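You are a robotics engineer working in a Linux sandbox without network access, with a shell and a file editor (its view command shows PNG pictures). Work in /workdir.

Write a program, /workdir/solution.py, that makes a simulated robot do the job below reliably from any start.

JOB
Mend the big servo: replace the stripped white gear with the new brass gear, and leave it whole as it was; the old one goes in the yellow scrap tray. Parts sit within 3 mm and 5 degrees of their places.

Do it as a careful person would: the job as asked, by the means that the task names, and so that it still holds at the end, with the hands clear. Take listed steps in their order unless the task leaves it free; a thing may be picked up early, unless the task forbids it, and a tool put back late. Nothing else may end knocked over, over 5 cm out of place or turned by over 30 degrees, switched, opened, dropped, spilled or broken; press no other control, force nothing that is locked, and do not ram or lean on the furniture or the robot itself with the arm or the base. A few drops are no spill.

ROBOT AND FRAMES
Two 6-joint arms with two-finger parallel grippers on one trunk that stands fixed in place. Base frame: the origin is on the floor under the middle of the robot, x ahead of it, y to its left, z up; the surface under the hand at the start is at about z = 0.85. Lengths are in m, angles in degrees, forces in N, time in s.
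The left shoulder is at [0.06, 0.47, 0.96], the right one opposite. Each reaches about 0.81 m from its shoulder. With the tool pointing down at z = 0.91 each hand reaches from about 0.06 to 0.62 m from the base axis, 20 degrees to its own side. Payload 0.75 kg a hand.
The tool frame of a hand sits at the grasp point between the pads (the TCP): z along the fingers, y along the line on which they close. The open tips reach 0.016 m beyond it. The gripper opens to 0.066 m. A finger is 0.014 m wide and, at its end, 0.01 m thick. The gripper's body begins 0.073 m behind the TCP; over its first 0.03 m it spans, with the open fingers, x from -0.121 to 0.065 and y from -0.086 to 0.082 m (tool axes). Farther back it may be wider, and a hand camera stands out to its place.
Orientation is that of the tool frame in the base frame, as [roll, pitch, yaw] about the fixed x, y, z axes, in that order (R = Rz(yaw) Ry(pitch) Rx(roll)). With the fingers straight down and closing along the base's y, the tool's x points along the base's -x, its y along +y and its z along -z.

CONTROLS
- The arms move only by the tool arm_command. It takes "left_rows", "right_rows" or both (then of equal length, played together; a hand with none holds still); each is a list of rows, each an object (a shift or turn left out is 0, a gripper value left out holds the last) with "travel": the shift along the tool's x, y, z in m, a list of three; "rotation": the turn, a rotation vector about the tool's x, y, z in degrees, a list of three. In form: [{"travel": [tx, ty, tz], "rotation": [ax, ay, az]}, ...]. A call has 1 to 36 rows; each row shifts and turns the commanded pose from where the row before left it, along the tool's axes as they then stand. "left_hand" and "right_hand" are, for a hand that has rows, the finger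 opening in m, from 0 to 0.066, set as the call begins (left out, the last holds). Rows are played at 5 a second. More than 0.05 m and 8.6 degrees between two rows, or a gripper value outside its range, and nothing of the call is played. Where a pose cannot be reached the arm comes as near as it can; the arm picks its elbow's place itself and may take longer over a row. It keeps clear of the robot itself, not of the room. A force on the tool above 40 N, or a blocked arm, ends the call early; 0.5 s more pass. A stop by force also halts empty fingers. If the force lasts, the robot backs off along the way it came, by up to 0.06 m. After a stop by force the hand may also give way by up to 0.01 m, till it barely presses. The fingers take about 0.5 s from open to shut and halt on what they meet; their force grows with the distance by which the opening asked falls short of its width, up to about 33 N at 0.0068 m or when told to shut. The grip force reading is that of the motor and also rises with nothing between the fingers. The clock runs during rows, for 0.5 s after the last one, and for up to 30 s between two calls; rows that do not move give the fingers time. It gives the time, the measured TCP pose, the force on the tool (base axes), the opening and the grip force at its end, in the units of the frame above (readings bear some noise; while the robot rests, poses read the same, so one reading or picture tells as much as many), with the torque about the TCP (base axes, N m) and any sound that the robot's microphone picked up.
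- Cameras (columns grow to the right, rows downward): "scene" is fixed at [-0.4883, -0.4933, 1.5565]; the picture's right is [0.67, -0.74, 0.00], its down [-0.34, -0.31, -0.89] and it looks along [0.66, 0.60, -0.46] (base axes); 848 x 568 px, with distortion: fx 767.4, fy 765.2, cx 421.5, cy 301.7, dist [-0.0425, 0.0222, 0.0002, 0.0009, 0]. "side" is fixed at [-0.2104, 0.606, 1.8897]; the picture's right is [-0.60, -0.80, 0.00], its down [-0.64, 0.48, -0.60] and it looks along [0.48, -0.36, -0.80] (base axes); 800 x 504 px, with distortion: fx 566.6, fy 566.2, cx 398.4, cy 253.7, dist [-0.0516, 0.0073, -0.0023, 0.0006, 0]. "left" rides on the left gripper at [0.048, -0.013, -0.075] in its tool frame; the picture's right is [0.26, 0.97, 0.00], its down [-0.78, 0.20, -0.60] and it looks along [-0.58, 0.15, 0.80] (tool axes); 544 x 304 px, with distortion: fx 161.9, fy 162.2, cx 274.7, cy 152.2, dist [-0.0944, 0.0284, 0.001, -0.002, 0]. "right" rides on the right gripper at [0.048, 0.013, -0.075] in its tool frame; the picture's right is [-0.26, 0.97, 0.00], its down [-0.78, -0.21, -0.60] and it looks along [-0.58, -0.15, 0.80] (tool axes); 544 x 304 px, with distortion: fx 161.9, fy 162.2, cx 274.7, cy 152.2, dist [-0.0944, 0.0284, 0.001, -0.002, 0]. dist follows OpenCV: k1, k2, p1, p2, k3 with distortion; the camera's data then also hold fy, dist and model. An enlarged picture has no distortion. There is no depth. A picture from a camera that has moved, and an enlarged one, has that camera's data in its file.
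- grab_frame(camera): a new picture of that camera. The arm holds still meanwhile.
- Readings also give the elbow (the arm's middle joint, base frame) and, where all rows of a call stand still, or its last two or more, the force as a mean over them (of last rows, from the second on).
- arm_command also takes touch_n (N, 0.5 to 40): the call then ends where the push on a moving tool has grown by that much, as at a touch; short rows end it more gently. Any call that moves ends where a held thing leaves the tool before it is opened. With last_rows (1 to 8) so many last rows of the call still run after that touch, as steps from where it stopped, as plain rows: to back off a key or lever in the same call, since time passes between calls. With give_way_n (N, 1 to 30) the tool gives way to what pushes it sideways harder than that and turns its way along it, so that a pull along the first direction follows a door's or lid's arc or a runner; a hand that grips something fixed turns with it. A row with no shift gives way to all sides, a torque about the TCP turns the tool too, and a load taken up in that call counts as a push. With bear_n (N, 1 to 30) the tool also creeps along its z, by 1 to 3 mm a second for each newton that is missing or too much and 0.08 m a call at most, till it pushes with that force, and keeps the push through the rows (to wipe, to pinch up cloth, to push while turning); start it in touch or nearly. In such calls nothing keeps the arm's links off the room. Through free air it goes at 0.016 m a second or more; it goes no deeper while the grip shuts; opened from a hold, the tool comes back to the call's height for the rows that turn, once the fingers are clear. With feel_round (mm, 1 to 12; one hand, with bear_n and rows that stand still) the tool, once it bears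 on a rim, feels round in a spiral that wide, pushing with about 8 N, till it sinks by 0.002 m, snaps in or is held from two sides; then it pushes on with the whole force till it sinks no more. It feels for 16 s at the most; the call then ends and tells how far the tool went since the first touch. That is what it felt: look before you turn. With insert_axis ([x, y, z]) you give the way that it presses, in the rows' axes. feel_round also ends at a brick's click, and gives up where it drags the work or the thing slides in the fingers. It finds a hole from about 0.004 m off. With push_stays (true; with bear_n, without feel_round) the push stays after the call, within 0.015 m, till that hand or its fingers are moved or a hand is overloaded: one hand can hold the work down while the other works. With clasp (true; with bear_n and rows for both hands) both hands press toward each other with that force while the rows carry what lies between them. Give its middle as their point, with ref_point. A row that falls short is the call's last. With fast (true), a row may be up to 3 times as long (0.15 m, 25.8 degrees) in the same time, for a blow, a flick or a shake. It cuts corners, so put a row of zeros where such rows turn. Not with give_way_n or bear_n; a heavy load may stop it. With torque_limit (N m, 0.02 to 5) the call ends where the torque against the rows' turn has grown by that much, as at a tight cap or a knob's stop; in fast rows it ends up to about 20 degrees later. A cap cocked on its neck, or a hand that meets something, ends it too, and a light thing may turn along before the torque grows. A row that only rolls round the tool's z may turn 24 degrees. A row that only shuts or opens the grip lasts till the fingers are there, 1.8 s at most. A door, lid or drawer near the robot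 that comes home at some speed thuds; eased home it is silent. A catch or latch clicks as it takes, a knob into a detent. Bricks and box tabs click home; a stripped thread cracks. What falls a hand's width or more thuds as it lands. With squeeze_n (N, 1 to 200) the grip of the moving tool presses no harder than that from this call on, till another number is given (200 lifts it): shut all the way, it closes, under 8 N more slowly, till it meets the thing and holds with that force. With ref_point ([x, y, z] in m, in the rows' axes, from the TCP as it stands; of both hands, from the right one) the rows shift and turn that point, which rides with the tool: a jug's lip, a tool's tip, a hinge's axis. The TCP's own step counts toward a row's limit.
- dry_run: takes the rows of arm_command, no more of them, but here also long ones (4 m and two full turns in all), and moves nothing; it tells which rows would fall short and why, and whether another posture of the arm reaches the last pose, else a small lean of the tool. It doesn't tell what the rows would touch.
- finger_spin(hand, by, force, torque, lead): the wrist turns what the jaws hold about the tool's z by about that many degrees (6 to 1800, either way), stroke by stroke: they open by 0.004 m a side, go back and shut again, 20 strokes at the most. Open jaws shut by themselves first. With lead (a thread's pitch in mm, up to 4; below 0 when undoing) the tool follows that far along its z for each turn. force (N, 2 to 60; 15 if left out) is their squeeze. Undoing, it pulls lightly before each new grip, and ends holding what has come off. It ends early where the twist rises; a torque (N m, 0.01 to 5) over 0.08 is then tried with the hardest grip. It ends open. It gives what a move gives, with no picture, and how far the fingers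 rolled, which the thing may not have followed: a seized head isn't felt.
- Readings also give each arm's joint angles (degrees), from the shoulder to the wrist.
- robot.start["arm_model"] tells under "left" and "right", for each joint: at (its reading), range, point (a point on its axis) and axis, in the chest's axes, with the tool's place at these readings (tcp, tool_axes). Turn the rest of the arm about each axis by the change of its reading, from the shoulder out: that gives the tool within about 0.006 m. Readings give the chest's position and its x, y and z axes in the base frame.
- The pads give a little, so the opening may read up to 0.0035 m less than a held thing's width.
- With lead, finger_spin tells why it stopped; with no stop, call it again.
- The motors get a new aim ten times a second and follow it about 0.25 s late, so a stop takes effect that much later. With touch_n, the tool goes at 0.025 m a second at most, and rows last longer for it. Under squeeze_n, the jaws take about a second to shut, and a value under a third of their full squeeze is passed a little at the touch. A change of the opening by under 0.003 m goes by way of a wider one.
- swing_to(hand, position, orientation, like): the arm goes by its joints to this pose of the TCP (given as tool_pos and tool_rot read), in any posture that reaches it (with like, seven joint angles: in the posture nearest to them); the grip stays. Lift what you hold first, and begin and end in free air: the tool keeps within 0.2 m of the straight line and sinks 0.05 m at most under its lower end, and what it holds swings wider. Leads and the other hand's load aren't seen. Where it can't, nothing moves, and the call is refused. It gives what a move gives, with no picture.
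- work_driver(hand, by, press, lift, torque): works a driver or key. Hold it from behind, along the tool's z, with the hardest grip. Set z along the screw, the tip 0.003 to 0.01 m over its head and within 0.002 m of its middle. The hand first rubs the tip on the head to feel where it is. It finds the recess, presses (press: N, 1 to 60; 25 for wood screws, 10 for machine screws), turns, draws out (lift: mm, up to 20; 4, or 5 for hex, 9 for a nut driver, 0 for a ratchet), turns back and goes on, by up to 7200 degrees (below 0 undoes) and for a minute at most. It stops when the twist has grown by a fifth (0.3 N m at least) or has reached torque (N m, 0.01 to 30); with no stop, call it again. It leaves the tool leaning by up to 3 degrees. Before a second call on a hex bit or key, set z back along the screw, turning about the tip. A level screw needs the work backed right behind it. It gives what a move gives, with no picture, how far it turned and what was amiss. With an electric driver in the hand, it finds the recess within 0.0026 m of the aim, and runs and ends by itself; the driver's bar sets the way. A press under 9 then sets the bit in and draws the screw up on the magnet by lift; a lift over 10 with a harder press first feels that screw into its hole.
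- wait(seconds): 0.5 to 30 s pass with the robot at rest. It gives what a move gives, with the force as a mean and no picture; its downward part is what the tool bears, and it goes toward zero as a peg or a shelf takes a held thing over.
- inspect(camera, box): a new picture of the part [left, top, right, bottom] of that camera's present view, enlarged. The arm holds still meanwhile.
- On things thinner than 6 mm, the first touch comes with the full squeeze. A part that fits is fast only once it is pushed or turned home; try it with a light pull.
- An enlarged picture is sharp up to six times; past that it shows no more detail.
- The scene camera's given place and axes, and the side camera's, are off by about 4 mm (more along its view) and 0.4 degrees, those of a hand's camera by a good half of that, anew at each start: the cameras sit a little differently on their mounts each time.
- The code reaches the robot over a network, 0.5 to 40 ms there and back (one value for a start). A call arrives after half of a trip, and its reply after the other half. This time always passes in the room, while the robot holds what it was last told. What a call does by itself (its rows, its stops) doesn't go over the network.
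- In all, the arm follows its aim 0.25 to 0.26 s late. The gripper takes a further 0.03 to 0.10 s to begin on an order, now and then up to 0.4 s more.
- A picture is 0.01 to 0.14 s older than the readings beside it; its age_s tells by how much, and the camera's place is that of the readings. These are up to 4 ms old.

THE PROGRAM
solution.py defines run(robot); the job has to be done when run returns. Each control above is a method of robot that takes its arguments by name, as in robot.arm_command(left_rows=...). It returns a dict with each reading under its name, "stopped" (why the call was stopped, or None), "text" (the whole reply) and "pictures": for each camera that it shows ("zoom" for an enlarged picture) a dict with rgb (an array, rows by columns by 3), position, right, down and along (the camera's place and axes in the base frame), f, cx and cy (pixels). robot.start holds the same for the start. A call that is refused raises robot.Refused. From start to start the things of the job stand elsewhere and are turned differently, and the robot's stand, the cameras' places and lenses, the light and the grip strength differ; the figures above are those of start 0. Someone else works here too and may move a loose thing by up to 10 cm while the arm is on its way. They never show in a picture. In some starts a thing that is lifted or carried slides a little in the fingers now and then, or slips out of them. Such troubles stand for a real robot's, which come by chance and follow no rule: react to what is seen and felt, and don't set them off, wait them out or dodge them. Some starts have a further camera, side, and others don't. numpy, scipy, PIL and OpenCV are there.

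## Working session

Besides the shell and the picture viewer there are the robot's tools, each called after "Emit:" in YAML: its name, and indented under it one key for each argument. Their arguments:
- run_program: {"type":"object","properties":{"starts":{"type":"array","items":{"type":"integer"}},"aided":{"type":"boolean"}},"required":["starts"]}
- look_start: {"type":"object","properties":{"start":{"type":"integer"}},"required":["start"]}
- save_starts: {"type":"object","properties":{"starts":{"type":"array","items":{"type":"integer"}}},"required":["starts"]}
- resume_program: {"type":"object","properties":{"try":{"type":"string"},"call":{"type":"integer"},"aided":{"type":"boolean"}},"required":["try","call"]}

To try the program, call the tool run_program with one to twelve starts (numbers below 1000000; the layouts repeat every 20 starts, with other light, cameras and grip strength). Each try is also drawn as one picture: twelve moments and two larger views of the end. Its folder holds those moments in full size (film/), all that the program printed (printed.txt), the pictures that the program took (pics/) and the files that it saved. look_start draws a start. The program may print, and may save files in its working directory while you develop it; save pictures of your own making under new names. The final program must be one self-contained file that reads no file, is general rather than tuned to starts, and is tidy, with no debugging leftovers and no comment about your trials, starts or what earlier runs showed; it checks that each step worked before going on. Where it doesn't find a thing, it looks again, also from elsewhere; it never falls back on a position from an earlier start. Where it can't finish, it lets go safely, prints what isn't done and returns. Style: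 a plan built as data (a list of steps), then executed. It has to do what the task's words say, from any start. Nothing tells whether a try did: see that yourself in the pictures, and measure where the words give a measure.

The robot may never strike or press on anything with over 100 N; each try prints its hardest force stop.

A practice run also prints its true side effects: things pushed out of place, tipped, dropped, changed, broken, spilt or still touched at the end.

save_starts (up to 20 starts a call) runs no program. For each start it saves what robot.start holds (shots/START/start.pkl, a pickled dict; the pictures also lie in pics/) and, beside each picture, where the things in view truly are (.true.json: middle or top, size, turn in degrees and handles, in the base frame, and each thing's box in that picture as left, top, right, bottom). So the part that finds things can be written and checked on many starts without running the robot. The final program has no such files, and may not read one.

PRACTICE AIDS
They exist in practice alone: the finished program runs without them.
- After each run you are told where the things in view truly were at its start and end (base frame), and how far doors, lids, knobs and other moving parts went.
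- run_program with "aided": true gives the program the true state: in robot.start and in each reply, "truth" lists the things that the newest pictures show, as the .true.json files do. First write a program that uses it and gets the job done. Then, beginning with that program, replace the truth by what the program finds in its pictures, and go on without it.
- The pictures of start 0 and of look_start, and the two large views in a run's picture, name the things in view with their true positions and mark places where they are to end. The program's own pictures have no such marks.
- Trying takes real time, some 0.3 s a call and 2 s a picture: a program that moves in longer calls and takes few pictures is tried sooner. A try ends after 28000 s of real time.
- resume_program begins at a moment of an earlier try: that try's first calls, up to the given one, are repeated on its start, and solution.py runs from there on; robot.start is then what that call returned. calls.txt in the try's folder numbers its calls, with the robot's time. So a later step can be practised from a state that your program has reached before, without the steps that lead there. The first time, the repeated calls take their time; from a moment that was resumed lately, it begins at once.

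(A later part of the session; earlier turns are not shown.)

View /workdir/v/m0.png

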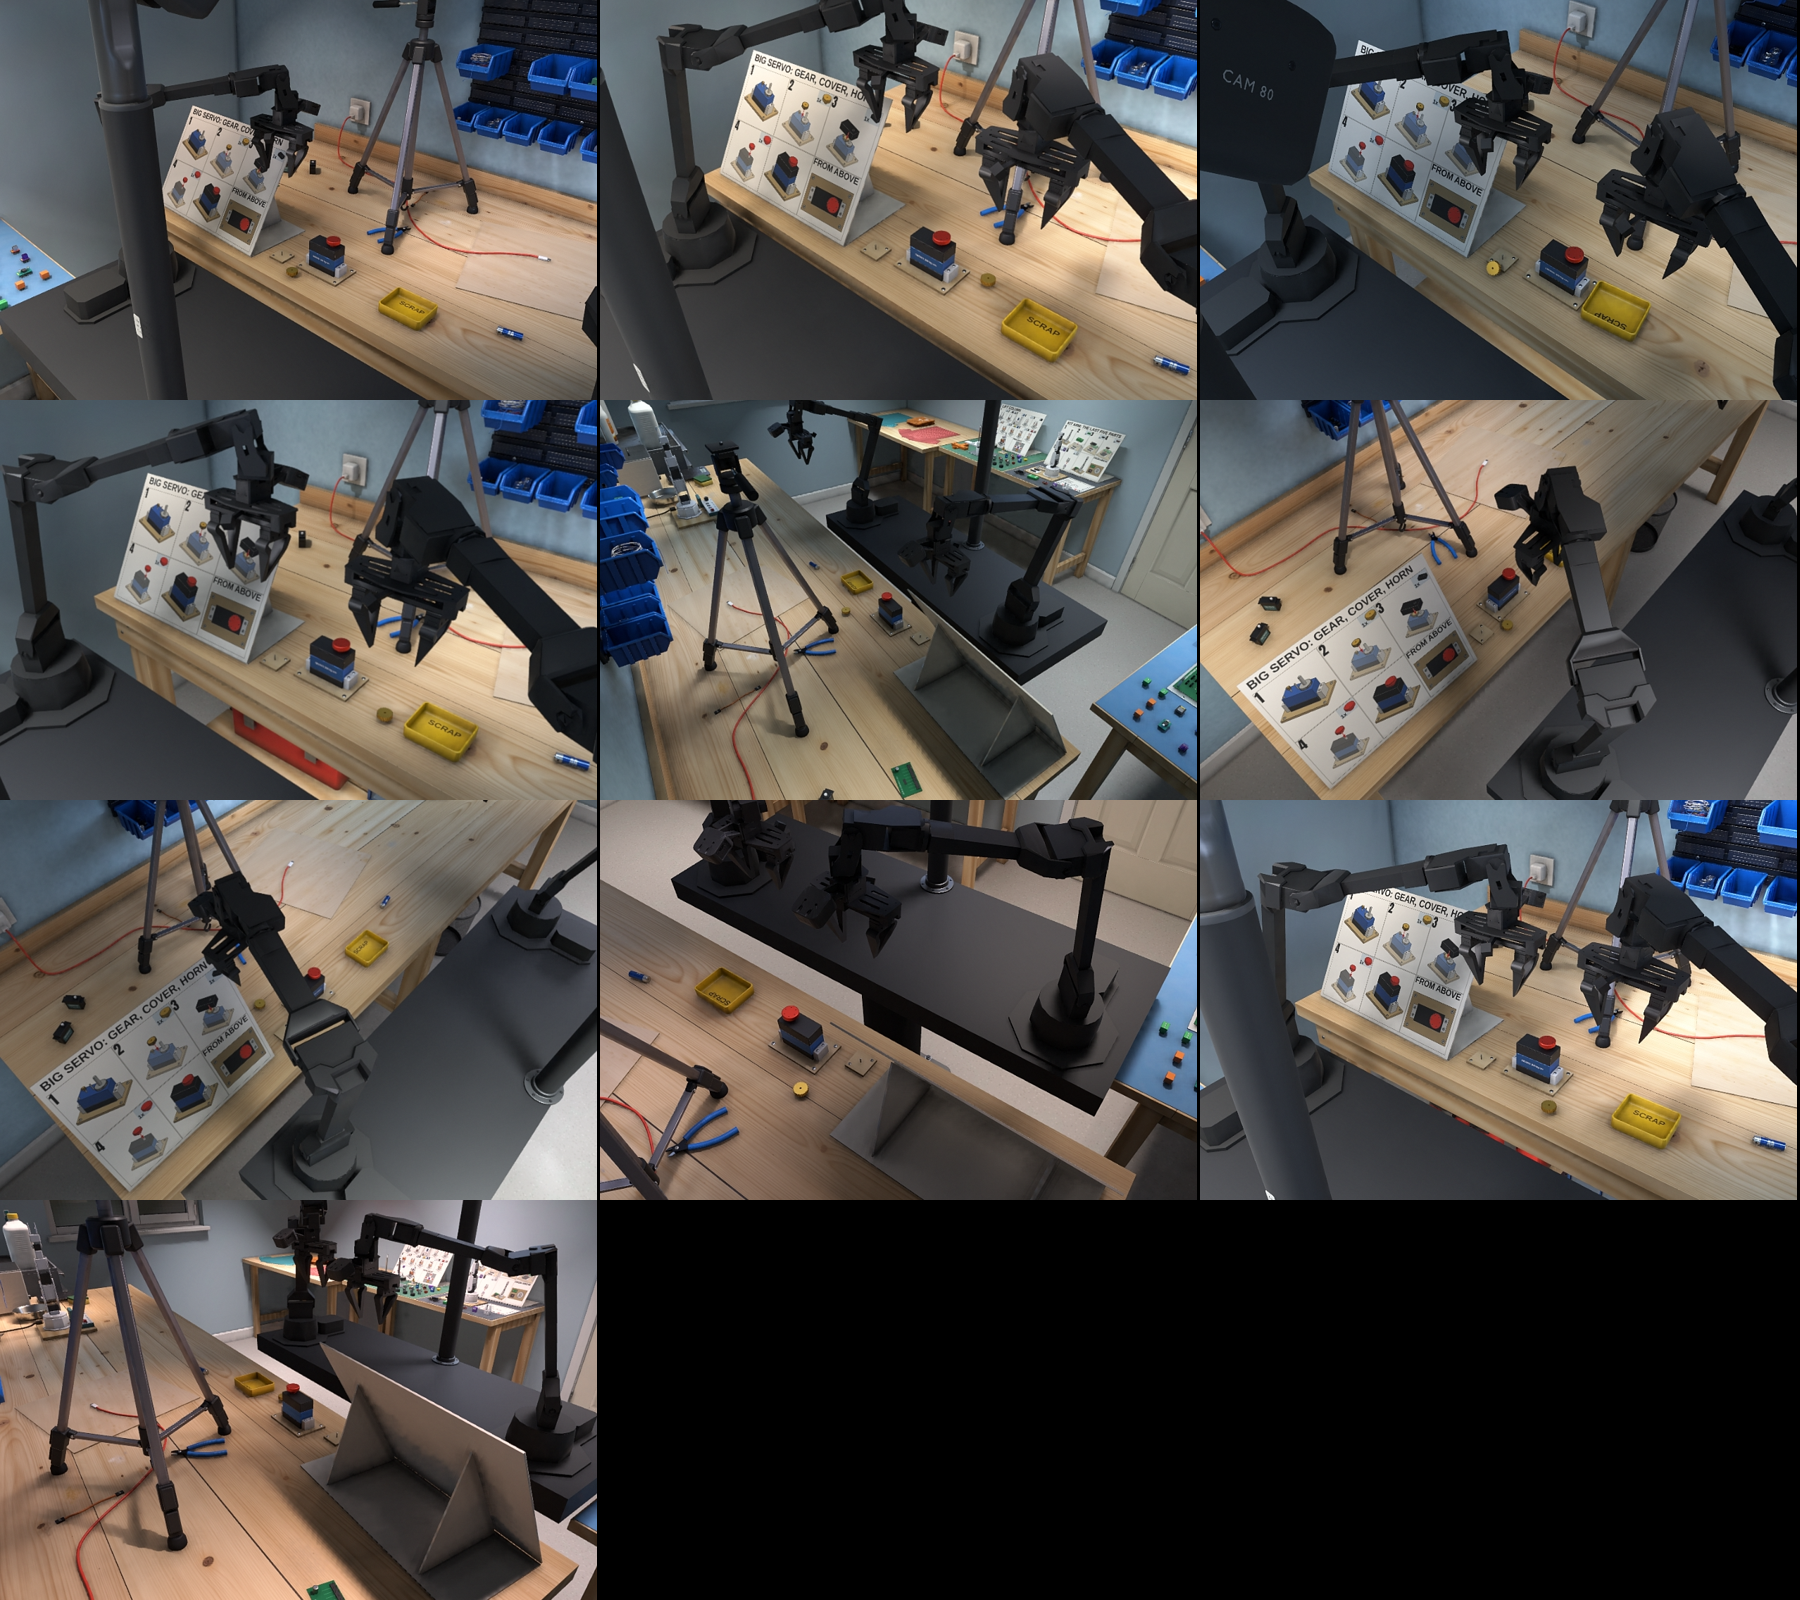

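View /workdir/v/m1.png

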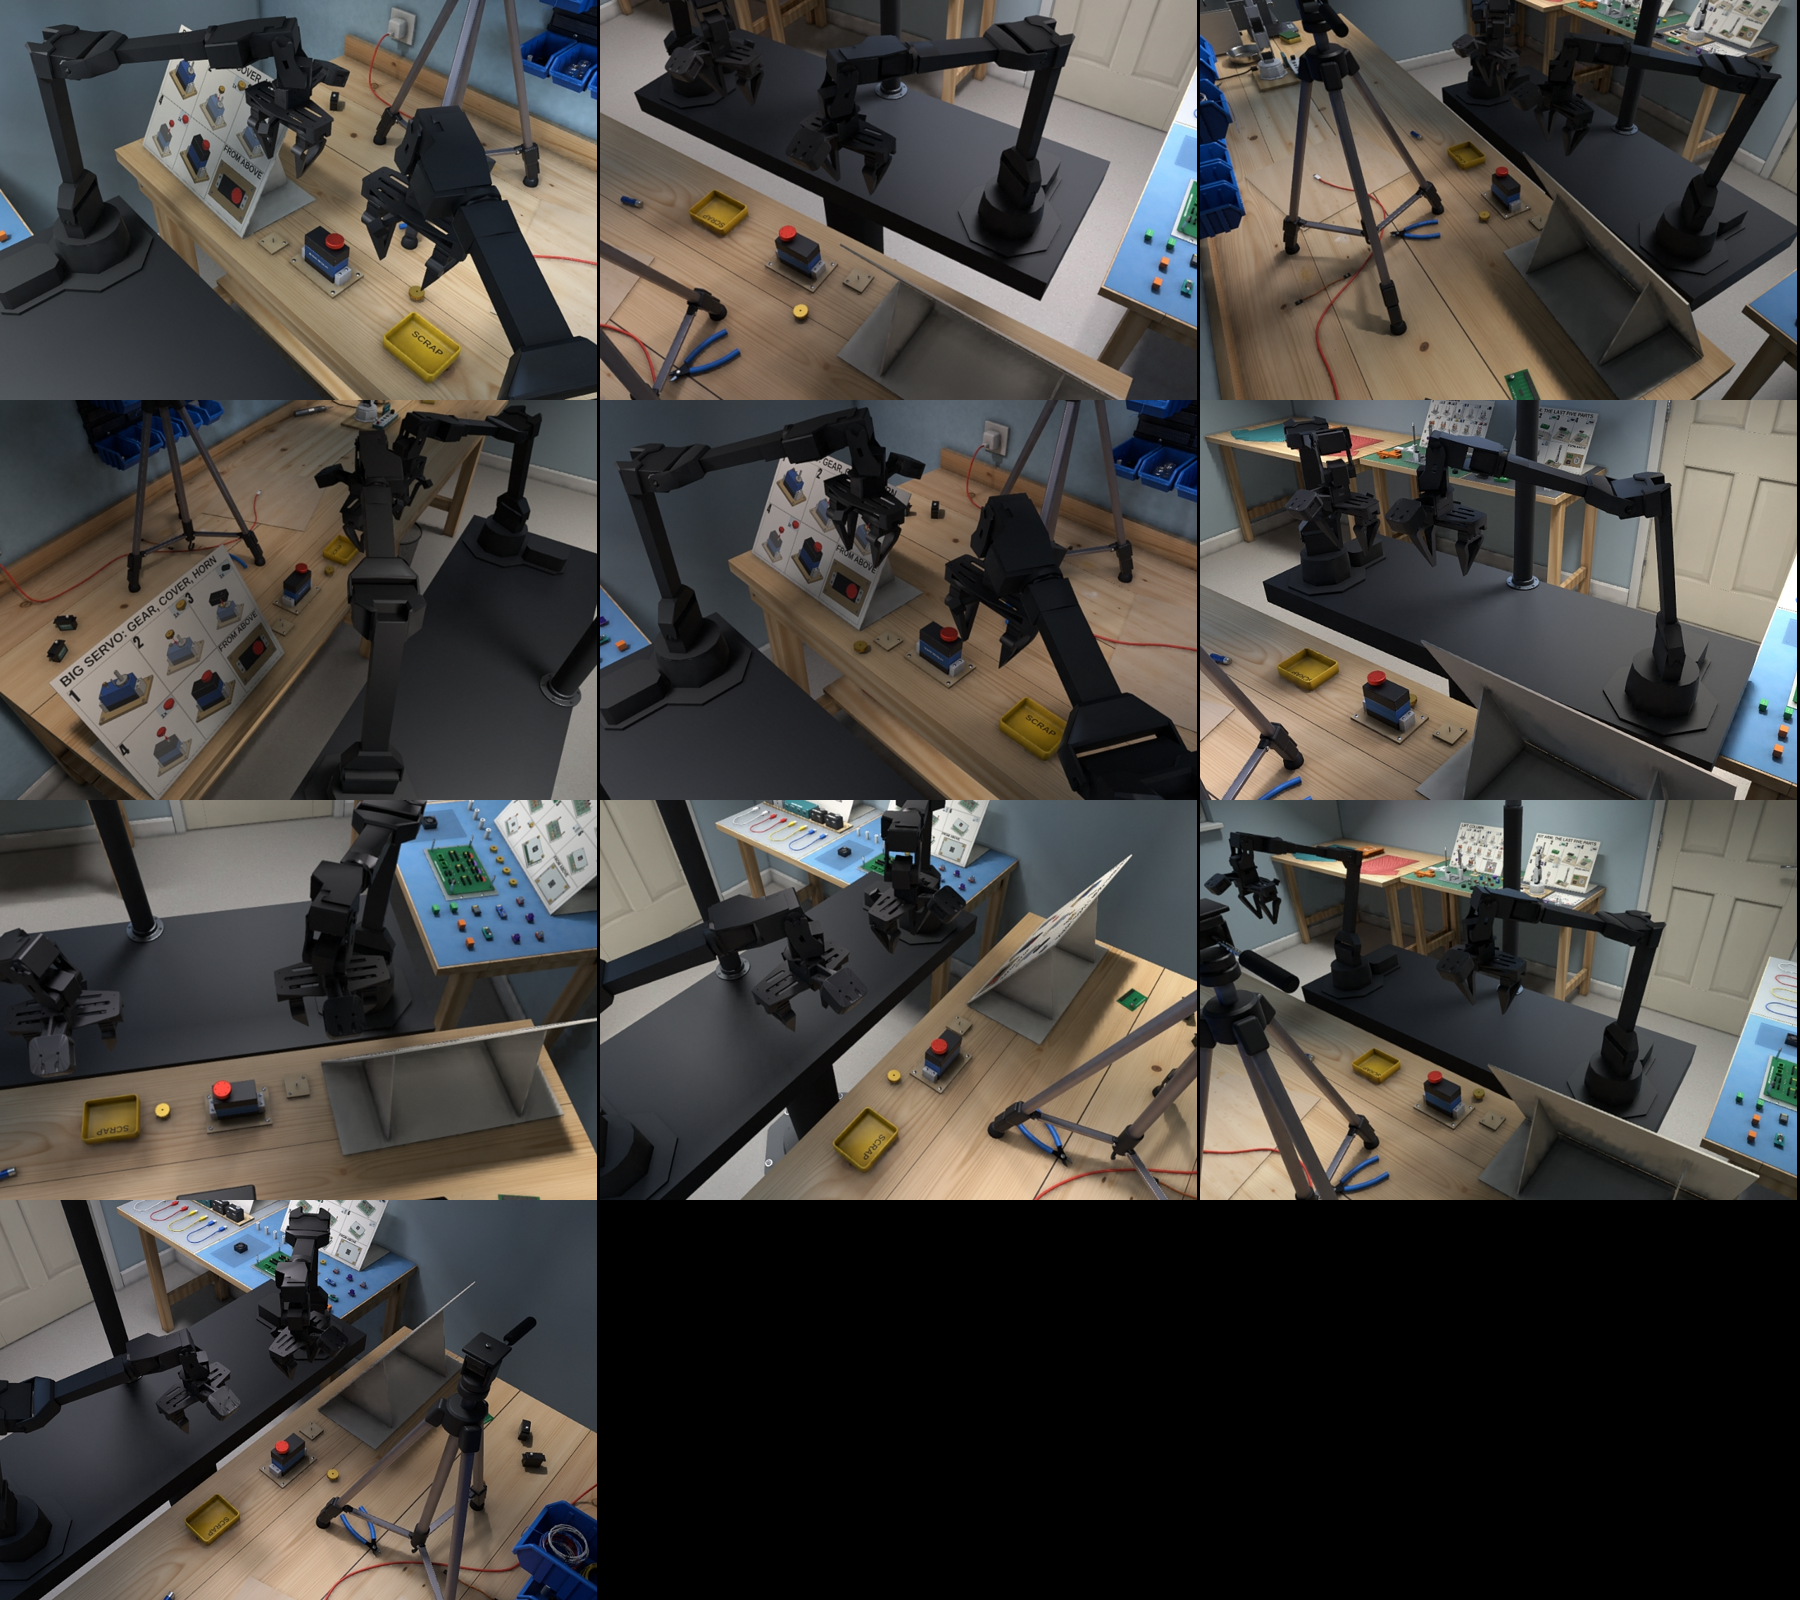

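```bash
cd /workdir; cat > solution.py <<'E'
import numpy as np
from PIL import Image
def proj(c,p):
    d=np.array(p)-c['position']; z=d@c['along']
    return c['cx']+c['f']*(d@c['right'])/z, c['cy']+c['f']*(d@c['down'])/z
def run(robot):
    s=robot.start
    T={t['name']:t for t in s['truth']} if isinstance(s['truth'],list) else s['truth']
    print(s['truth'])
    c=s['pictures']['scene']
    cov=np.array(T['black gear cover']['centre'])
    for cam in ['scene','side']:
        c=s['pictures'][cam]
        for nm,p,w in [('servo',cov,70),('gear',T['new brass gear']['centre'],45),('peg',cov+[-0.01,0.11,-0.055],50),('leaf',cov+[0,0.37,0.07],170)]:
            u,v=proj(c,p)
            try:
                r=robot.inspect(camera=cam,box=[int(u-w),int(v-w*0.8),int(u+w),int(v+w*.8)])
                print(r['text'])
                z=r['pictures']['zoom']; print({k:(v if k!='rgb' else v.shape) for k,v in z.items()})
                Image.fromarray(z['rgb']).save(f'z_{cam}_{nm}.png')
            except robot.Refused as e: print(e)
E
```

```text
(no output)
```

Emit:
run_program:
  starts: [1]
  aided: true

```text
start 1: the program ran to its end; ended at 2 s after 8 calls; force stops 0; side effects: none; picture: runs/002_start1/film.png
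truly, at the start (base frame, m): new brass gear middle [0.341, -0.022, 0.858], turned -106.0 degrees; black gear cover middle [0.305, 0.08, 0.912], turned -90.0 degrees; red servo horn middle [0.305, 0.061, 0.934], turned -90.0 degrees; scrap tray top [0.295, -0.15, 0.854], turned -90.0 degrees; yellow scrap tray middle [0.295, -0.15, 0.862], turned -90.0 degrees; aa battery middle [0.37, -0.34, 0.857], turned -77.0 degrees; big servo leaflet middle [0.335, 0.462, 0.983], turned -89.0 degrees; camera tripod middle [0.705, 0.062, 1.115], turned -39.0 degrees; wire cutters handle middle [0.552, 0.084, 0.856], turned to -0.0 degrees (shut 0.0, open 22.0); wire cutters middle [0.553, 0.052, 0.855], turned -21.0 degrees; tripod pan head middle [0.665, 0.094, 1.398], turned to -0.0 degrees (shut -180.0, open 180.0)
truly, at the end (base frame, m): new brass gear middle [0.341, -0.022, 0.858], turned -106.0 degrees; black gear cover middle [0.305, 0.08, 0.912], turned -90.0 degrees; red servo horn middle [0.305, 0.061, 0.934], turned -90.0 degrees; scrap tray top [0.295, -0.15, 0.854], turned -90.0 degrees; yellow scrap tray middle [0.295, -0.15, 0.862], turned -90.0 degrees; aa battery middle [0.37, -0.34, 0.857], turned -77.0 degrees; big servo leaflet middle [0.335, 0.462, 0.983], turned -89.0 degrees; camera tripod middle [0.705, 0.062, 1.115], turned -39.0 degrees; wire cutters handle middle [0.552, 0.084, 0.856], turned to -0.0 degrees (shut 0.0, open 22.0); wire cutters middle [0.553, 0.052, 0.855], turned -21.0 degrees; tripod pan head middle [0.665, 0.094, 1.398], turned to -0.0 degrees (shut -180.0, open 180.0)
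truly, parts that move: wire cutters handle turns from 0 (shut) to 22 (open) degrees: -0 at the start, -0 to -0 on the way, -0 at the end; tripod pan head turns from -180 (shut) to 180 (open) degrees: -0 at the start, -0 to -0 on the way, -0 at the end
, 1.382], 'now': -0.0, 'shut_open': [-180.0, 180.0]}]
5.08 times; it has an f, cx and cy of its own
{'position': array([-0.3096, -0.3736,  1.5381]), 'right': array([ 0.6629, -0.7487,  0.    ]), 'down': array([-0.438 , -0.3877, -0.8111]), 'along': array([ 0.6073,  0.5376, -0.5849]), 'f': 3899.5, 'cx': 156.8, 'cy': 39.2, 'age_s': 0.109, 'rgb': (572, 848, 3)}
7.87 times; it has an f, cx and cy of its own
{'position': array([-0.3096, -0.3736,  1.5381]), 'right': array([ 0.6629, -0.7487,  0.    ]), 'down': array([-0.438 , -0.3877, -0.8111]), 'along': array([ 0.6073,  0.5376, -0.5849]), 'f': 6041.0, 'cx': -605.5, 'cy': -515.6, 'age_s': 0.081, 'rgb': (572, 848, 3)}
7.12 times; it has an f, cx and cy of its own
{'position': array([-0.3096, -0.3736,  1.5381]), 'right': array([ 0.6629, -0.7487,  0.    ]), 'down': array([-0.438 , -0.3877, -0.8111]), 'along': array([ 0.6073,  0.5376, -0.5849]), 'f': 5464.4, 'cx': 534.6, 'cy': -66.4, 'age_s': 0.129, 'rgb': (572, 848, 3)}
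2.07 times; it has an f, cx and cy of its own
{'position': array([-0.3096, -0.3736,  1.5381]), 'right': array([ 0.6629, -0.7487,  0.    ]), 'down': array([-0.438 , -0.3877, -0.8111]), 'along': array([ 0.6073,  0.5376, -0.5849]), 'f': 1592.3, 'cx': 721.1, 'cy': 480.9, 'age_s': 0.1, 'rgb': (572, 848, 3)}
4.51 times; it has an f, cx and cy of its own
{'position': array([-0.7284, -0.8484,  1.9401]), 'right': array([ 0.7051, -0.7091,  0.    ]), 'down': array([-0.4024, -0.4001, -0.8234]), 'along': array([ 0.5839,  0.5805, -0.5675]), 'f': 2911.8, 'cx': 284.4, 'cy': 156.1, 'age_s': 0.126, 'rgb': (506, 800, 3)}
6.99 times; it has an f, cx and cy of its own
{'position': array([-0.7284, -0.8484,  1.9401]), 'right': array([ 0.7051, -0.7091,  0.    ]), 'down': array([-0.4024, -0.4001, -0.8234]), 'along': array([ 0.5839,  0.5805, -0.5675]), 'f': 4520.6, 'cx': -38.9, 'cy': -86.4, 'age_s': 0.11, 'rgb': (506, 800, 3)}
6.31 times; it has an f, cx and cy of its own
{'position': array([-0.7284, -0.8484,  1.9401]), 'right': array([ 0.7051, -0.7091,  0.    ]), 'down': array([-0.4024, -0.4001, -0.8234]), 'along': array([ 0.5839,  0.5805, -0.5675]), 'f': 4078.4, 'cx': 434.4, 'cy': 111.4, 'age_s': 0.098, 'rgb': (506, 800, 3)}
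1.84 times; it has an f, cx and cy of its own
{'position': array([-0.7284, -0.8484,  1.9401]), 'right': array([ 0.7051, -0.7091,  0.    ]), 'down': array([-0.4024, -0.4001, -0.8234]), 'along': array([ 0.5839,  0.5805, -0.5675]), 'f': 1189.1, 'cx': 522.1, 'cy': 346.5, 'age_s': 0.112, 'rgb': (506, 800, 3)}
```

```bash
cd /workdir; ls -R runs/002_start1; cat runs/002_start1/calls.txt; head -c 1500 runs/002_start1/printed.txt
```

```text
runs/002_start1:
calls.txt
film
film.png
pics
printed.txt
solution.py
z_scene_gear.png
z_scene_leaf.png
z_scene_peg.png
z_scene_servo.png
z_side_gear.png
z_side_leaf.png
z_side_peg.png
z_side_servo.png

runs/002_start1/film:
00_0s.png
01_0s.png
02_0s.png
03_0s.png
04_0s.png
05_0s.png
06_2s.png
07_2s.png
08_2s.png
09_2s.png
10_2s.png
11_2s.png

runs/002_start1/pics:
000_left.json
000_left.png
000_right.json
000_right.png
000_scene.json
000_scene.png
000_side.json
000_side.png
001_zoom.json
001_zoom.png
002_zoom.json
002_zoom.png
003_zoom.json
003_zoom.png
004_zoom.json
004_zoom.png
005_zoom.json
005_zoom.png
006_zoom.json
006_zoom.png
007_zoom.json
007_zoom.png
008_zoom.json
008_zoom.png
1 0.1 s inspect
2 0.4 s inspect
3 0.8 s inspect
4 1.2 s inspect
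5 1.5 s inspect
6 1.8 s inspect
7 2.1 s inspect
8 2.4 s inspect
[{'name': 'new brass gear', 'centre': [0.341, -0.022, 0.858], 'size': [0.027, 0.026, 0.016], 'yaw': -106.0, 'tilt': 0, 'foot_top_z': [0.85, 0.866]}, {'name': 'black gear cover', 'centre': [0.305, 0.08, 0.912], 'size': [0.076, 0.038, 0.024], 'yaw': -90.0, 'tilt': 0, 'foot_top_z': [0.9, 0.924]}, {'name': 'red servo horn', 'centre': [0.305, 0.061, 0.934], 'size': [0.032, 0.032, 0.016], 'yaw': -90.0, 'tilt': 0, 'foot_top_z': [0.926, 0.942]}, {'name': 'scrap tray', 'top': [0.295, -0.15, 0.854], 'size': [0.094, 0.074], 'yaw': -90.0}, {'name': 'yellow scrap tray', 'centre': [0.295, -0.15, 0.862], 'size': [0.1, 0.08, 0.025], 'yaw': -90.0, 'tilt': 0, 'foot_top_z': [0.85, 0.875]}, {'name': 'aa battery', 'centre': [0.37, -0.34, 0.857], 'size': [0.05, 0.014, 0.015], 'yaw': -77.0, 'tilt': 0, 'foot_top_z': [0.85, 0.864]}, {'name': 'big servo leaflet', 'centre': [0.335, 0.462, 0.983], 'size': [0.42, 0.193, 0.265], 'yaw': -89.0, 'tilt': 0, 'foot_top_z': [0.85, 1.115]}, {'name': 'camera tripod', 'centre': [0.705, 0.062, 1.115], 'size': [0.341, 0.389, 0.531], 'yaw': -39.0, 'tilt': 0, 'foot_top_z': [0.85, 1.381]}, {'name': 'wire cutters handle', 'centre': [0.552, 0.084, 0.856], 'moves': 'turns', 'axis': [0.0, 0.0, 1.0], 'pivot': [0.595, 0.048, 0.85], 'now': -0.0, 'shut_open': [0.0, 22.0]}, {'name': 'wire cutters', 'centre': [0.553, 0.052, 0.855], 'size': [0.119, 0.039, 0.011], 'yaw': -21.0, 'tilt': 0, 'foot_top_z': [0.85, 0.861]}, {'name': 'tripod pan head', 'centre': [0.665, 0.094, 1.398], 'ha
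```

View /workdir/runs/002_start1/z_scene_leaf.png

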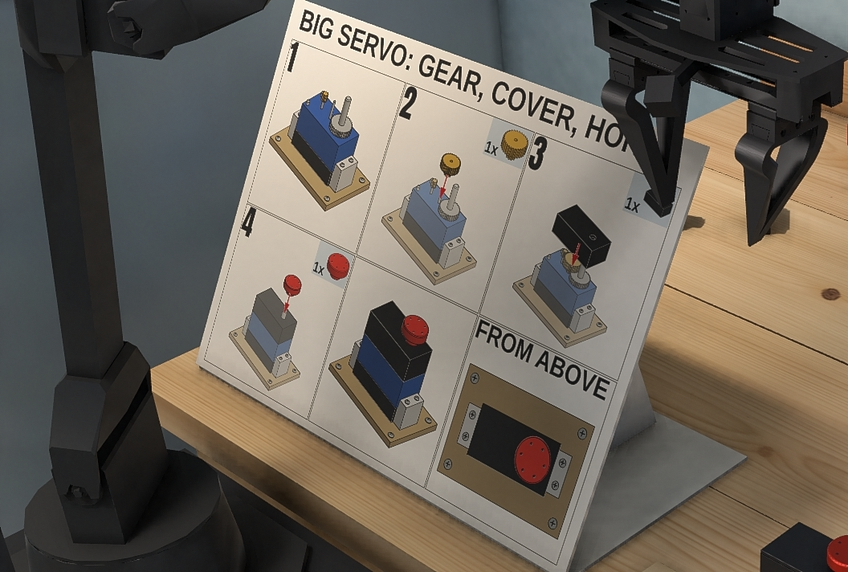

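View /workdir/runs/002_start1/z_scene_servo.png

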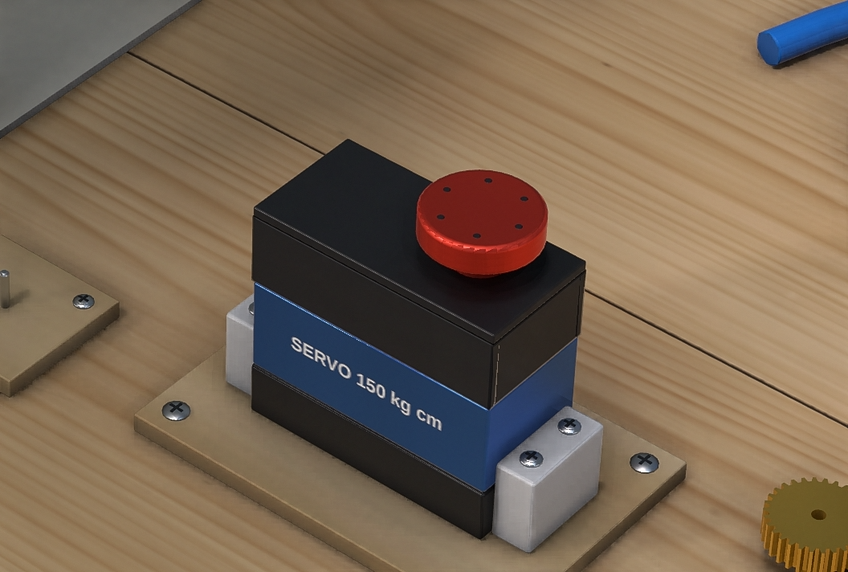

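```bash
cd /workdir; cat > solution.py <<'E'
import numpy as np
from PIL import Image
def run(robot):
    # leaflet panels
    for nm,(u,v) in dict(p1=(320,150),p2=(440,205),p3=(570,270),p4=(275,330),p2b=(500,150),p6=(520,450)).items():
        x=(u-721.1)/1592.3*767.4+421.5; y=(v-480.9)/1592.3*765.2+301.7
        w=42
        r=robot.inspect(camera='scene',box=[int(x-w),int(y-w*0.9),int(x+w),int(y+w*.9)])
        Image.fromarray(r['pictures']['zoom']['rgb']).save(f'z_{nm}.png')
E
```

```text
(no output)
```

Emit:
run_program:
  starts: [1]
  aided: true

```text
start 1: the program ran to its end; ended at 2 s after 6 calls; force stops 0; side effects: none; picture: runs/003_start1/film.png
truly, at the start (base frame, m): new brass gear middle [0.341, -0.022, 0.858], turned -106.0 degrees; black gear cover middle [0.305, 0.08, 0.912], turned -90.0 degrees; red servo horn middle [0.305, 0.061, 0.934], turned -90.0 degrees; scrap tray top [0.295, -0.15, 0.854], turned -90.0 degrees; yellow scrap tray middle [0.295, -0.15, 0.862], turned -90.0 degrees; aa battery middle [0.37, -0.34, 0.857], turned -77.0 degrees; big servo leaflet middle [0.335, 0.462, 0.983], turned -89.0 degrees; camera tripod middle [0.705, 0.062, 1.115], turned -39.0 degrees; wire cutters handle middle [0.552, 0.084, 0.856], turned to -0.0 degrees (shut 0.0, open 22.0); wire cutters middle [0.553, 0.052, 0.855], turned -21.0 degrees; tripod pan head middle [0.665, 0.094, 1.398], turned to -0.0 degrees (shut -180.0, open 180.0)
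truly, at the end (base frame, m): new brass gear middle [0.341, -0.022, 0.858], turned -106.0 degrees; black gear cover middle [0.305, 0.08, 0.912], turned -90.0 degrees; red servo horn middle [0.305, 0.061, 0.934], turned -90.0 degrees; scrap tray top [0.295, -0.15, 0.854], turned -90.0 degrees; yellow scrap tray middle [0.295, -0.15, 0.862], turned -90.0 degrees; aa battery middle [0.37, -0.34, 0.857], turned -77.0 degrees; big servo leaflet middle [0.335, 0.462, 0.983], turned -89.0 degrees; camera tripod middle [0.705, 0.062, 1.115], turned -39.0 degrees; wire cutters handle middle [0.552, 0.084, 0.856], turned to -0.0 degrees (shut 0.0, open 22.0); wire cutters middle [0.553, 0.052, 0.855], turned -21.0 degrees; tripod pan head middle [0.665, 0.094, 1.398], turned to -0.0 degrees (shut -180.0, open 180.0)
truly, parts that move: wire cutters handle turns from 0 (shut) to 22 (open) degrees: -0 at the start, -0 to -0 on the way, -0 at the end; tripod pan head turns from -180 (shut) to 180 (open) degrees: -0 at the start, -0 to -0 on the way, -0 at the end
```

```bash
cd /workdir; cat > mont.py <<'E'
import sys
from PIL import Image, ImageDraw
import os
def mont(out,files,cols=2,w=800):
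    ims=[]
    for f in files:
        im=Image.open(f).convert('RGB') if isinstance(f,str) else Image.fromarray(f)
        im=im.resize((w,int(im.height*w/im.width)),Image.LANCZOS)
        if isinstance(f,str): ImageDraw.Draw(im).text((3,3),'/'.join(f.split('/')[-3:]),fill=(0,255,0))
        ims.append(im)
    h=max(i.height for i in ims); rows=(len(ims)+cols-1)//cols
    M=Image.new('RGB',(w*cols,h*rows))
    for k,im in enumerate(ims): M.paste(im,((k%cols)*w,(k//cols)*h))
    M.save(out)
if __name__=='__main__':
    mont(sys.argv[1],sys.argv[4:],int(sys.argv[2]),int(sys.argv[3]))
E
python3 mont.py v/a.png 2 760 runs/003_start1/z_p{1,2,3,2b}.png runs/002_start1/z_scene_{gear,peg}.png
```

```text
(no output)
```

View /workdir/v/a.png

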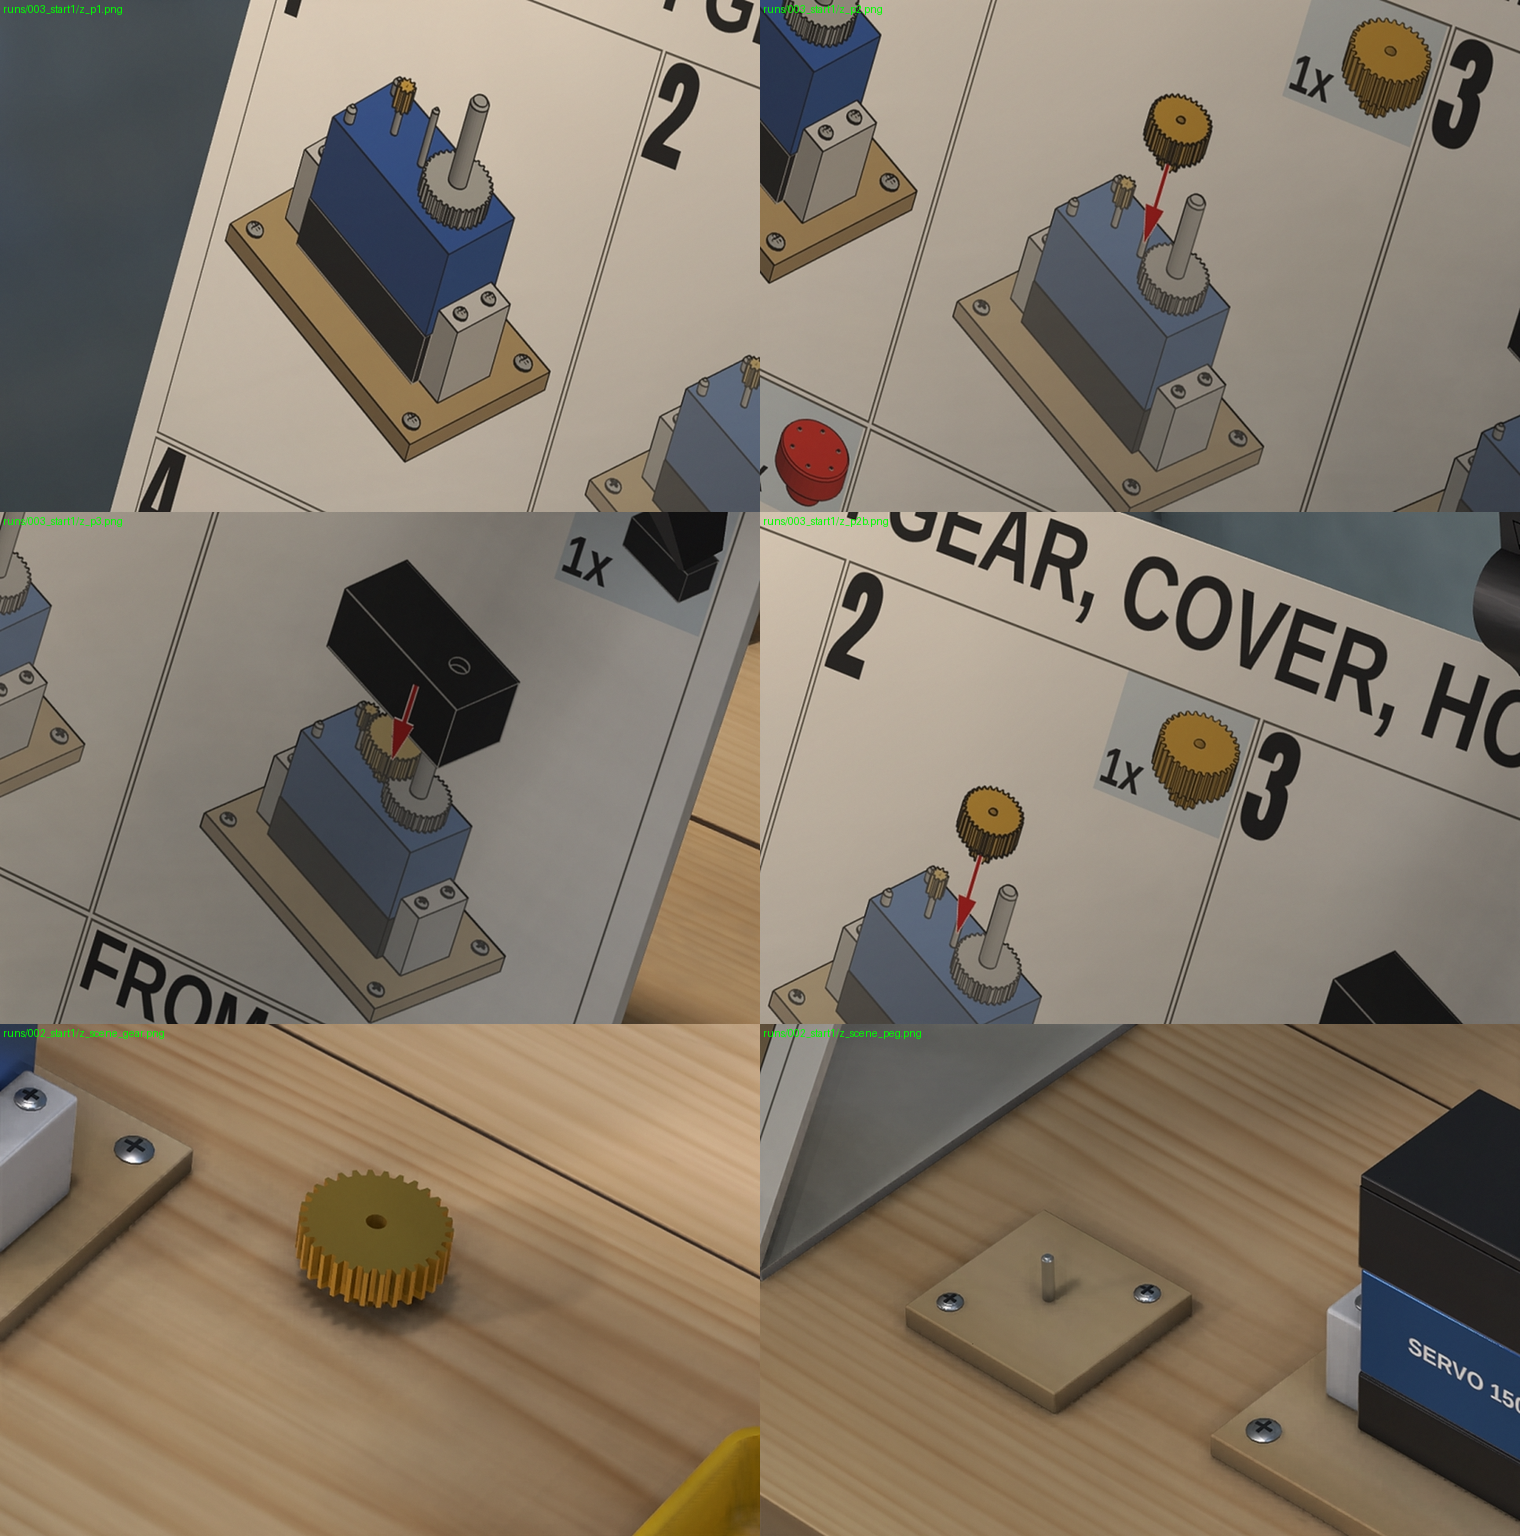

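```bash
cd /workdir; cat > dev0.py <<'E'
import numpy as np, pickle
from PIL import Image
from scipy.spatial.transform import Rotation as Rot
np.set_printoptions(precision=4,suppress=True,linewidth=200)
def Rz(a): return Rot.from_euler('z',a,degrees=True).as_matrix()
def Rx(a): return Rot.from_euler('x',a,degrees=True).as_matrix()
def Ry(a): return Rot.from_euler('y',a,degrees=True).as_matrix()
DOWN=np.diag([-1.,1,-1])
def proj(c,p):
    d=np.array(p)-c['position']; z=d@c['along']
    return c['cx']+c['f']*(d@c['right'])/z, c['cy']+c['f']*(d@c['down'])/z
class A:
    def __init__(s,robot,side='left'):
        s.robot=robot; s.side=side; s.r=robot.start; s.n=0; s.shots={}
    @property
    def p(s): return np.array(s.r[s.side+'_tool_pos'])
    @property
    def R(s): return Rot.from_euler('xyz',s.r[s.side+'_tool_rot'],degrees=True).as_matrix()
    def log(s,tag=''):
        r=s.r;k=s.side
        print(tag,'t',r['t'],'p',r[k+'_tool_pos'],'rot',r[k+'_tool_rot'],'F',r[k+'_wrist_force'],'T',r[k+'_torque'],'w',r[k+'_gripper_width'],r[k+'_finger_force'],r['stopped'],[l for l in r['text'].split('\n') if not l.startswith(('left_','right_','chest','t:'))])
    def cmd(s,rows,hand=None,**kw):
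        a={s.side+'_rows':rows}
        if hand is not None: a[s.side+'_hand']=hand
        s.r=s.robot.arm_command(**a,**kw); return s.r
    def shift(s,d,dR=None,step=0.02,astep=6,still=0,hand=None,**kw):
        R=s.R; d=np.array(d,float)
        w=np.zeros(3) if dR is None else Rot.from_matrix(dR).as_rotvec()
        n=int(max(1,np.ceil(np.linalg.norm(d)/step),np.ceil(np.degrees(np.linalg.norm(w))/astep)))
        rows=[]
        for i in range(n):
            rows.append(dict(travel=(R.T@d/n).tolist(),rotation=np.degrees(R.T@w/n).tolist()))
            R=Rot.from_rotvec(w/n).as_matrix()@R
        rows+=[dict(travel=[0,0,0])]*still
        for i in range(0,len(rows),36): s.cmd(rows[i:i+36],hand,**kw)
    def go(s,p,R=None,it=1,**kw):
        for i in range(it):
            s.shift(np.array(p)-s.p,None if R is None else R@s.R.T,**kw)
    def zoom(s,name,cam,box):
        r=s.robot.inspect(camera=cam,box=[int(round(b)) for b in box]); z=r['pictures']['zoom']
        Image.fromarray(z['rgb']).save(f'z_{name}.png'); s.shots[name]=dict(z,reading={k:v for k,v in s.r.items() if k!='pictures'})
        pickle.dump(s.shots,open('shots.pkl','wb'))
        return z
    def hz(s,name,k=3,u=272,v=152):
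        return s.zoom(name,s.side,[u-272/k,v-152/k,u+272/k,v+152/k])
    def sz(s,name,p,w=70,cam='scene'):
        u,v=proj(s.robot.start['pictures'][cam],p)
        return s.zoom(name,cam,[u-w,v-w*.66,u+w,v+w*.66])
E
cat > t.py <<'E'
def run(robot):
    T={t['name']:t for t in robot.start['truth']}
    cov=np.array(T['black gear cover']['centre']); horn=np.array(T['red servo horn']['centre'])
    a=A(robot); b=A(robot,'right')
    b.go([0.3,-0.35,1.15]); b.log('right')
    R=Rz(-90)@DOWN
    a.go(horn+[0,0,0.12],R); a.log('above'); print(a.r['text']); print(list(a.r), list(a.r['pictures']))
    for i in range(3):
        a.shift([0,0,0]); a.log('zero')
    for i in range(3):
        a.go(horn+[0,0,0.12],R); a.log('again')
    a.hz('h0',1); a.hz('h1',2)
    a.go(horn+[0,0,0.05],R,it=2); a.log('low')
    a.hz('h2',1); a.hz('h3',2.5)
    a.sz('s0',a.p+[0,0,0.03],130)
    for ax in range(3):
      for sgn in (1,-1):
        for i in range(8):
            d=np.zeros(3); d[ax]=0.001*sgn
            a.shift(d); print(ax,sgn,a.p,a.r['left_tool_rot'],a.r['left_joint angles'],a.r['left_wrist_force'])
E
cat dev0.py t.py > solution.py
```

```text
(no output)
```

Emit:
run_program:
  starts: [1]
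  aided: true

```text
start 1: the program ran to its end; ended at 49 s after 63 calls; force stops 0; side effects: none; picture: runs/004_start1/film.png
truly, at the start (base frame, m): new brass gear middle [0.341, -0.022, 0.858], turned -106.0 degrees; black gear cover middle [0.305, 0.08, 0.912], turned -90.0 degrees; red servo horn middle [0.305, 0.061, 0.934], turned -90.0 degrees; scrap tray top [0.295, -0.15, 0.854], turned -90.0 degrees; yellow scrap tray middle [0.295, -0.15, 0.862], turned -90.0 degrees; aa battery middle [0.37, -0.34, 0.857], turned -77.0 degrees; big servo leaflet middle [0.335, 0.462, 0.983], turned -89.0 degrees; camera tripod middle [0.705, 0.062, 1.115], turned -39.0 degrees; wire cutters handle middle [0.552, 0.084, 0.856], turned to -0.0 degrees (shut 0.0, open 22.0); wire cutters middle [0.553, 0.052, 0.855], turned -21.0 degrees; tripod pan head middle [0.665, 0.094, 1.398], turned to -0.0 degrees (shut -180.0, open 180.0)
truly, at the end (base frame, m): new brass gear middle [0.341, -0.022, 0.858], turned -106.0 degrees; black gear cover middle [0.305, 0.08, 0.912], turned -90.0 degrees; red servo horn middle [0.305, 0.061, 0.934], turned -90.0 degrees; scrap tray top [0.295, -0.15, 0.854], turned -90.0 degrees; yellow scrap tray middle [0.295, -0.15, 0.862], turned -90.0 degrees; wire cutters middle [0.553, 0.052, 0.855], turned -21.0 degrees; wire cutters handle middle [0.552, 0.084, 0.856], turned to -0.0 degrees (shut 0.0, open 22.0); aa battery middle [0.37, -0.34, 0.857], turned -77.0 degrees; camera tripod middle [0.705, 0.062, 1.115], turned -39.0 degrees; big servo leaflet middle [0.335, 0.462, 0.983], turned -89.0 degrees
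truly, parts that move: wire cutters handle turns from 0 (shut) to 22 (open) degrees: -0 at the start, -0 to -0 on the way, -0 at the end; tripod pan head turns from -180 (shut) to 180 (open) degrees: -0 at the start, -0 to -0 on the way, -0 at the end
 0.0685 0.9748] [-179.6, -1.1, 89.9] [58.7, 24.0, 0.0, 72.7, -0.2, 84.4, -31.4] [-1.3, 1.6, -6.3]
1 -1 [0.3052 0.0684 0.9751] [-179.6, -1.1, 89.9] [58.7, 24.0, 0.0, 72.7, -0.2, 84.5, -31.4] [-2.5, 4.7, -9.1]
1 -1 [0.3053 0.0676 0.9766] [-179.7, -0.9, 89.9] [58.7, 24.0, 0.0, 72.5, -0.2, 84.5, -31.4] [-4.7, 7.9, -8.4]
1 -1 [0.3052 0.0675 0.9772] [-179.7, -0.8, 89.9] [58.7, 24.0, 0.0, 72.3, -0.2, 84.6, -31.4] [-5.6, 8.8, -7.7]
1 -1 [0.3049 0.0664 0.9786] [-179.8, -0.7, 89.8] [58.9, 24.0, 0.0, 72.1, -0.2, 84.6, -31.3] [-5.2, 9.8, -8.7]
1 -1 [0.3045 0.0649 0.9808] [-179.9, -0.5, 89.8] [59.0, 24.0, 0.0, 71.7, -0.2, 84.8, -31.2] [-6.4, 12.1, -7.3]
1 -1 [0.3048 0.0644 0.9818] [-180.0, -0.4, 89.8] [59.0, 24.0, 0.0, 71.5, -0.2, 84.9, -31.2] [-7.5, 14.1, -7.7]
2 1 [0.3052 0.0637 0.984 ] [179.9, -0.2, 89.8] [59.0, 24.0, 0.0, 71.1, -0.2, 85.2, -31.2] [-8.5, 15.7, -7.6]
2 1 [0.3048 0.0636 0.9846] [179.9, -0.3, 89.8] [59.0, 24.0, 0.0, 70.9, -0.2, 85.4, -31.2] [-8.0, 14.5, -8.4]
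2 1 [0.3047 0.0636 0.9849] [-180.0, -0.3, 89.8] [59.0, 24.0, 0.0, 70.9, -0.2, 85.5, -31.2] [-6.9, 13.8, -7.7]
2 1 [0.305  0.0629 0.9875] [179.9, -0.2, 89.8] [59.0, 24.0, 0.0, 70.4, -0.2, 85.8, -31.2] [-7.7, 14.6, -7.0]
2 1 [0.3049 0.063  0.988 ] [179.9, -0.2, 89.8] [59.0, 24.0, 0.0, 70.3, -0.2, 85.9, -31.2] [-9.1, 14.7, -8.0]
2 1 [0.3048 0.0629 0.9879] [179.9, -0.2, 89.8] [59.0, 24.0, 0.0, 70.2, -0.2, 85.9, -31.2] [-7.5, 12.5, -7.1]
2 1 [0.3047 0.0631 0.989 ] [-180.0, -0.3, 89.8] [59.1, 24.0, 0.0, 70.1, -0.2, 86.2, -31.2] [-8.0, 13.3, -8.4]
2 1 [0.3045 0.0633 0.9892] [-180.0, -0.3, 89.8] [59.1, 24.0, 0.0, 70.0, -0.2, 86.3, -31.2] [-7.7, 12.3, -7.7]
2 -1 [0.3046 0.0631 0.9894] [-180.0, -0.3, 89.8] [59.1, 24.0, 0.0, 70.0, -0.2, 86.3, -31.2] [-6.9, 12.4, -7.1]
2 -1 [0.3046 0.0631 0.9895] [-180.0, -0.3, 89.8] [59.1, 24.0, 0.0, 70.0, -0.2, 86.3, -31.2] [-2.4, 3.7, -1.3]
2 -1 [0.3047 0.0629 0.9895] [179.9, -0.3, 89.8] [59.1, 24.0, 0.0, 70.0, -0.2, 86.3, -31.2] [0.0, 1.6, 1.6]
2 -1 [0.3049 0.0624 0.9895] [179.9, -0.1, 89.8] [59.1, 24.0, 0.0, 70.0, -0.2, 86.1, -31.2] [0.1, -0.2, 2.5]
2 -1 [0.3055 0.0618 0.9897] [179.7, 0.1, 89.8] [59.1, 24.0, 0.0, 70.0, -0.2, 85.9, -31.2] [5.3, -8.5, 6.3]
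2 -1 [0.3055 0.0615 0.9888] [179.7, 0.1, 89.8] [59.1, 24.0, 0.0, 70.1, -0.2, 85.7, -31.2] [6.7, -10.4, 5.9]
2 -1 [0.3055 0.0613 0.9883] [179.7, 0.2, 89.8] [59.1, 24.0, 0.0, 70.2, -0.2, 85.5, -31.2] [5.4, -8.7, 6.3]
2 -1 [0.3055 0.0614 0.9881] [179.7, 0.2, 89.8] [59.1, 24.0, 0.0, 70.2, -0.2, 85.5, -31.2] [4.7, -8.2, 5.0]
```

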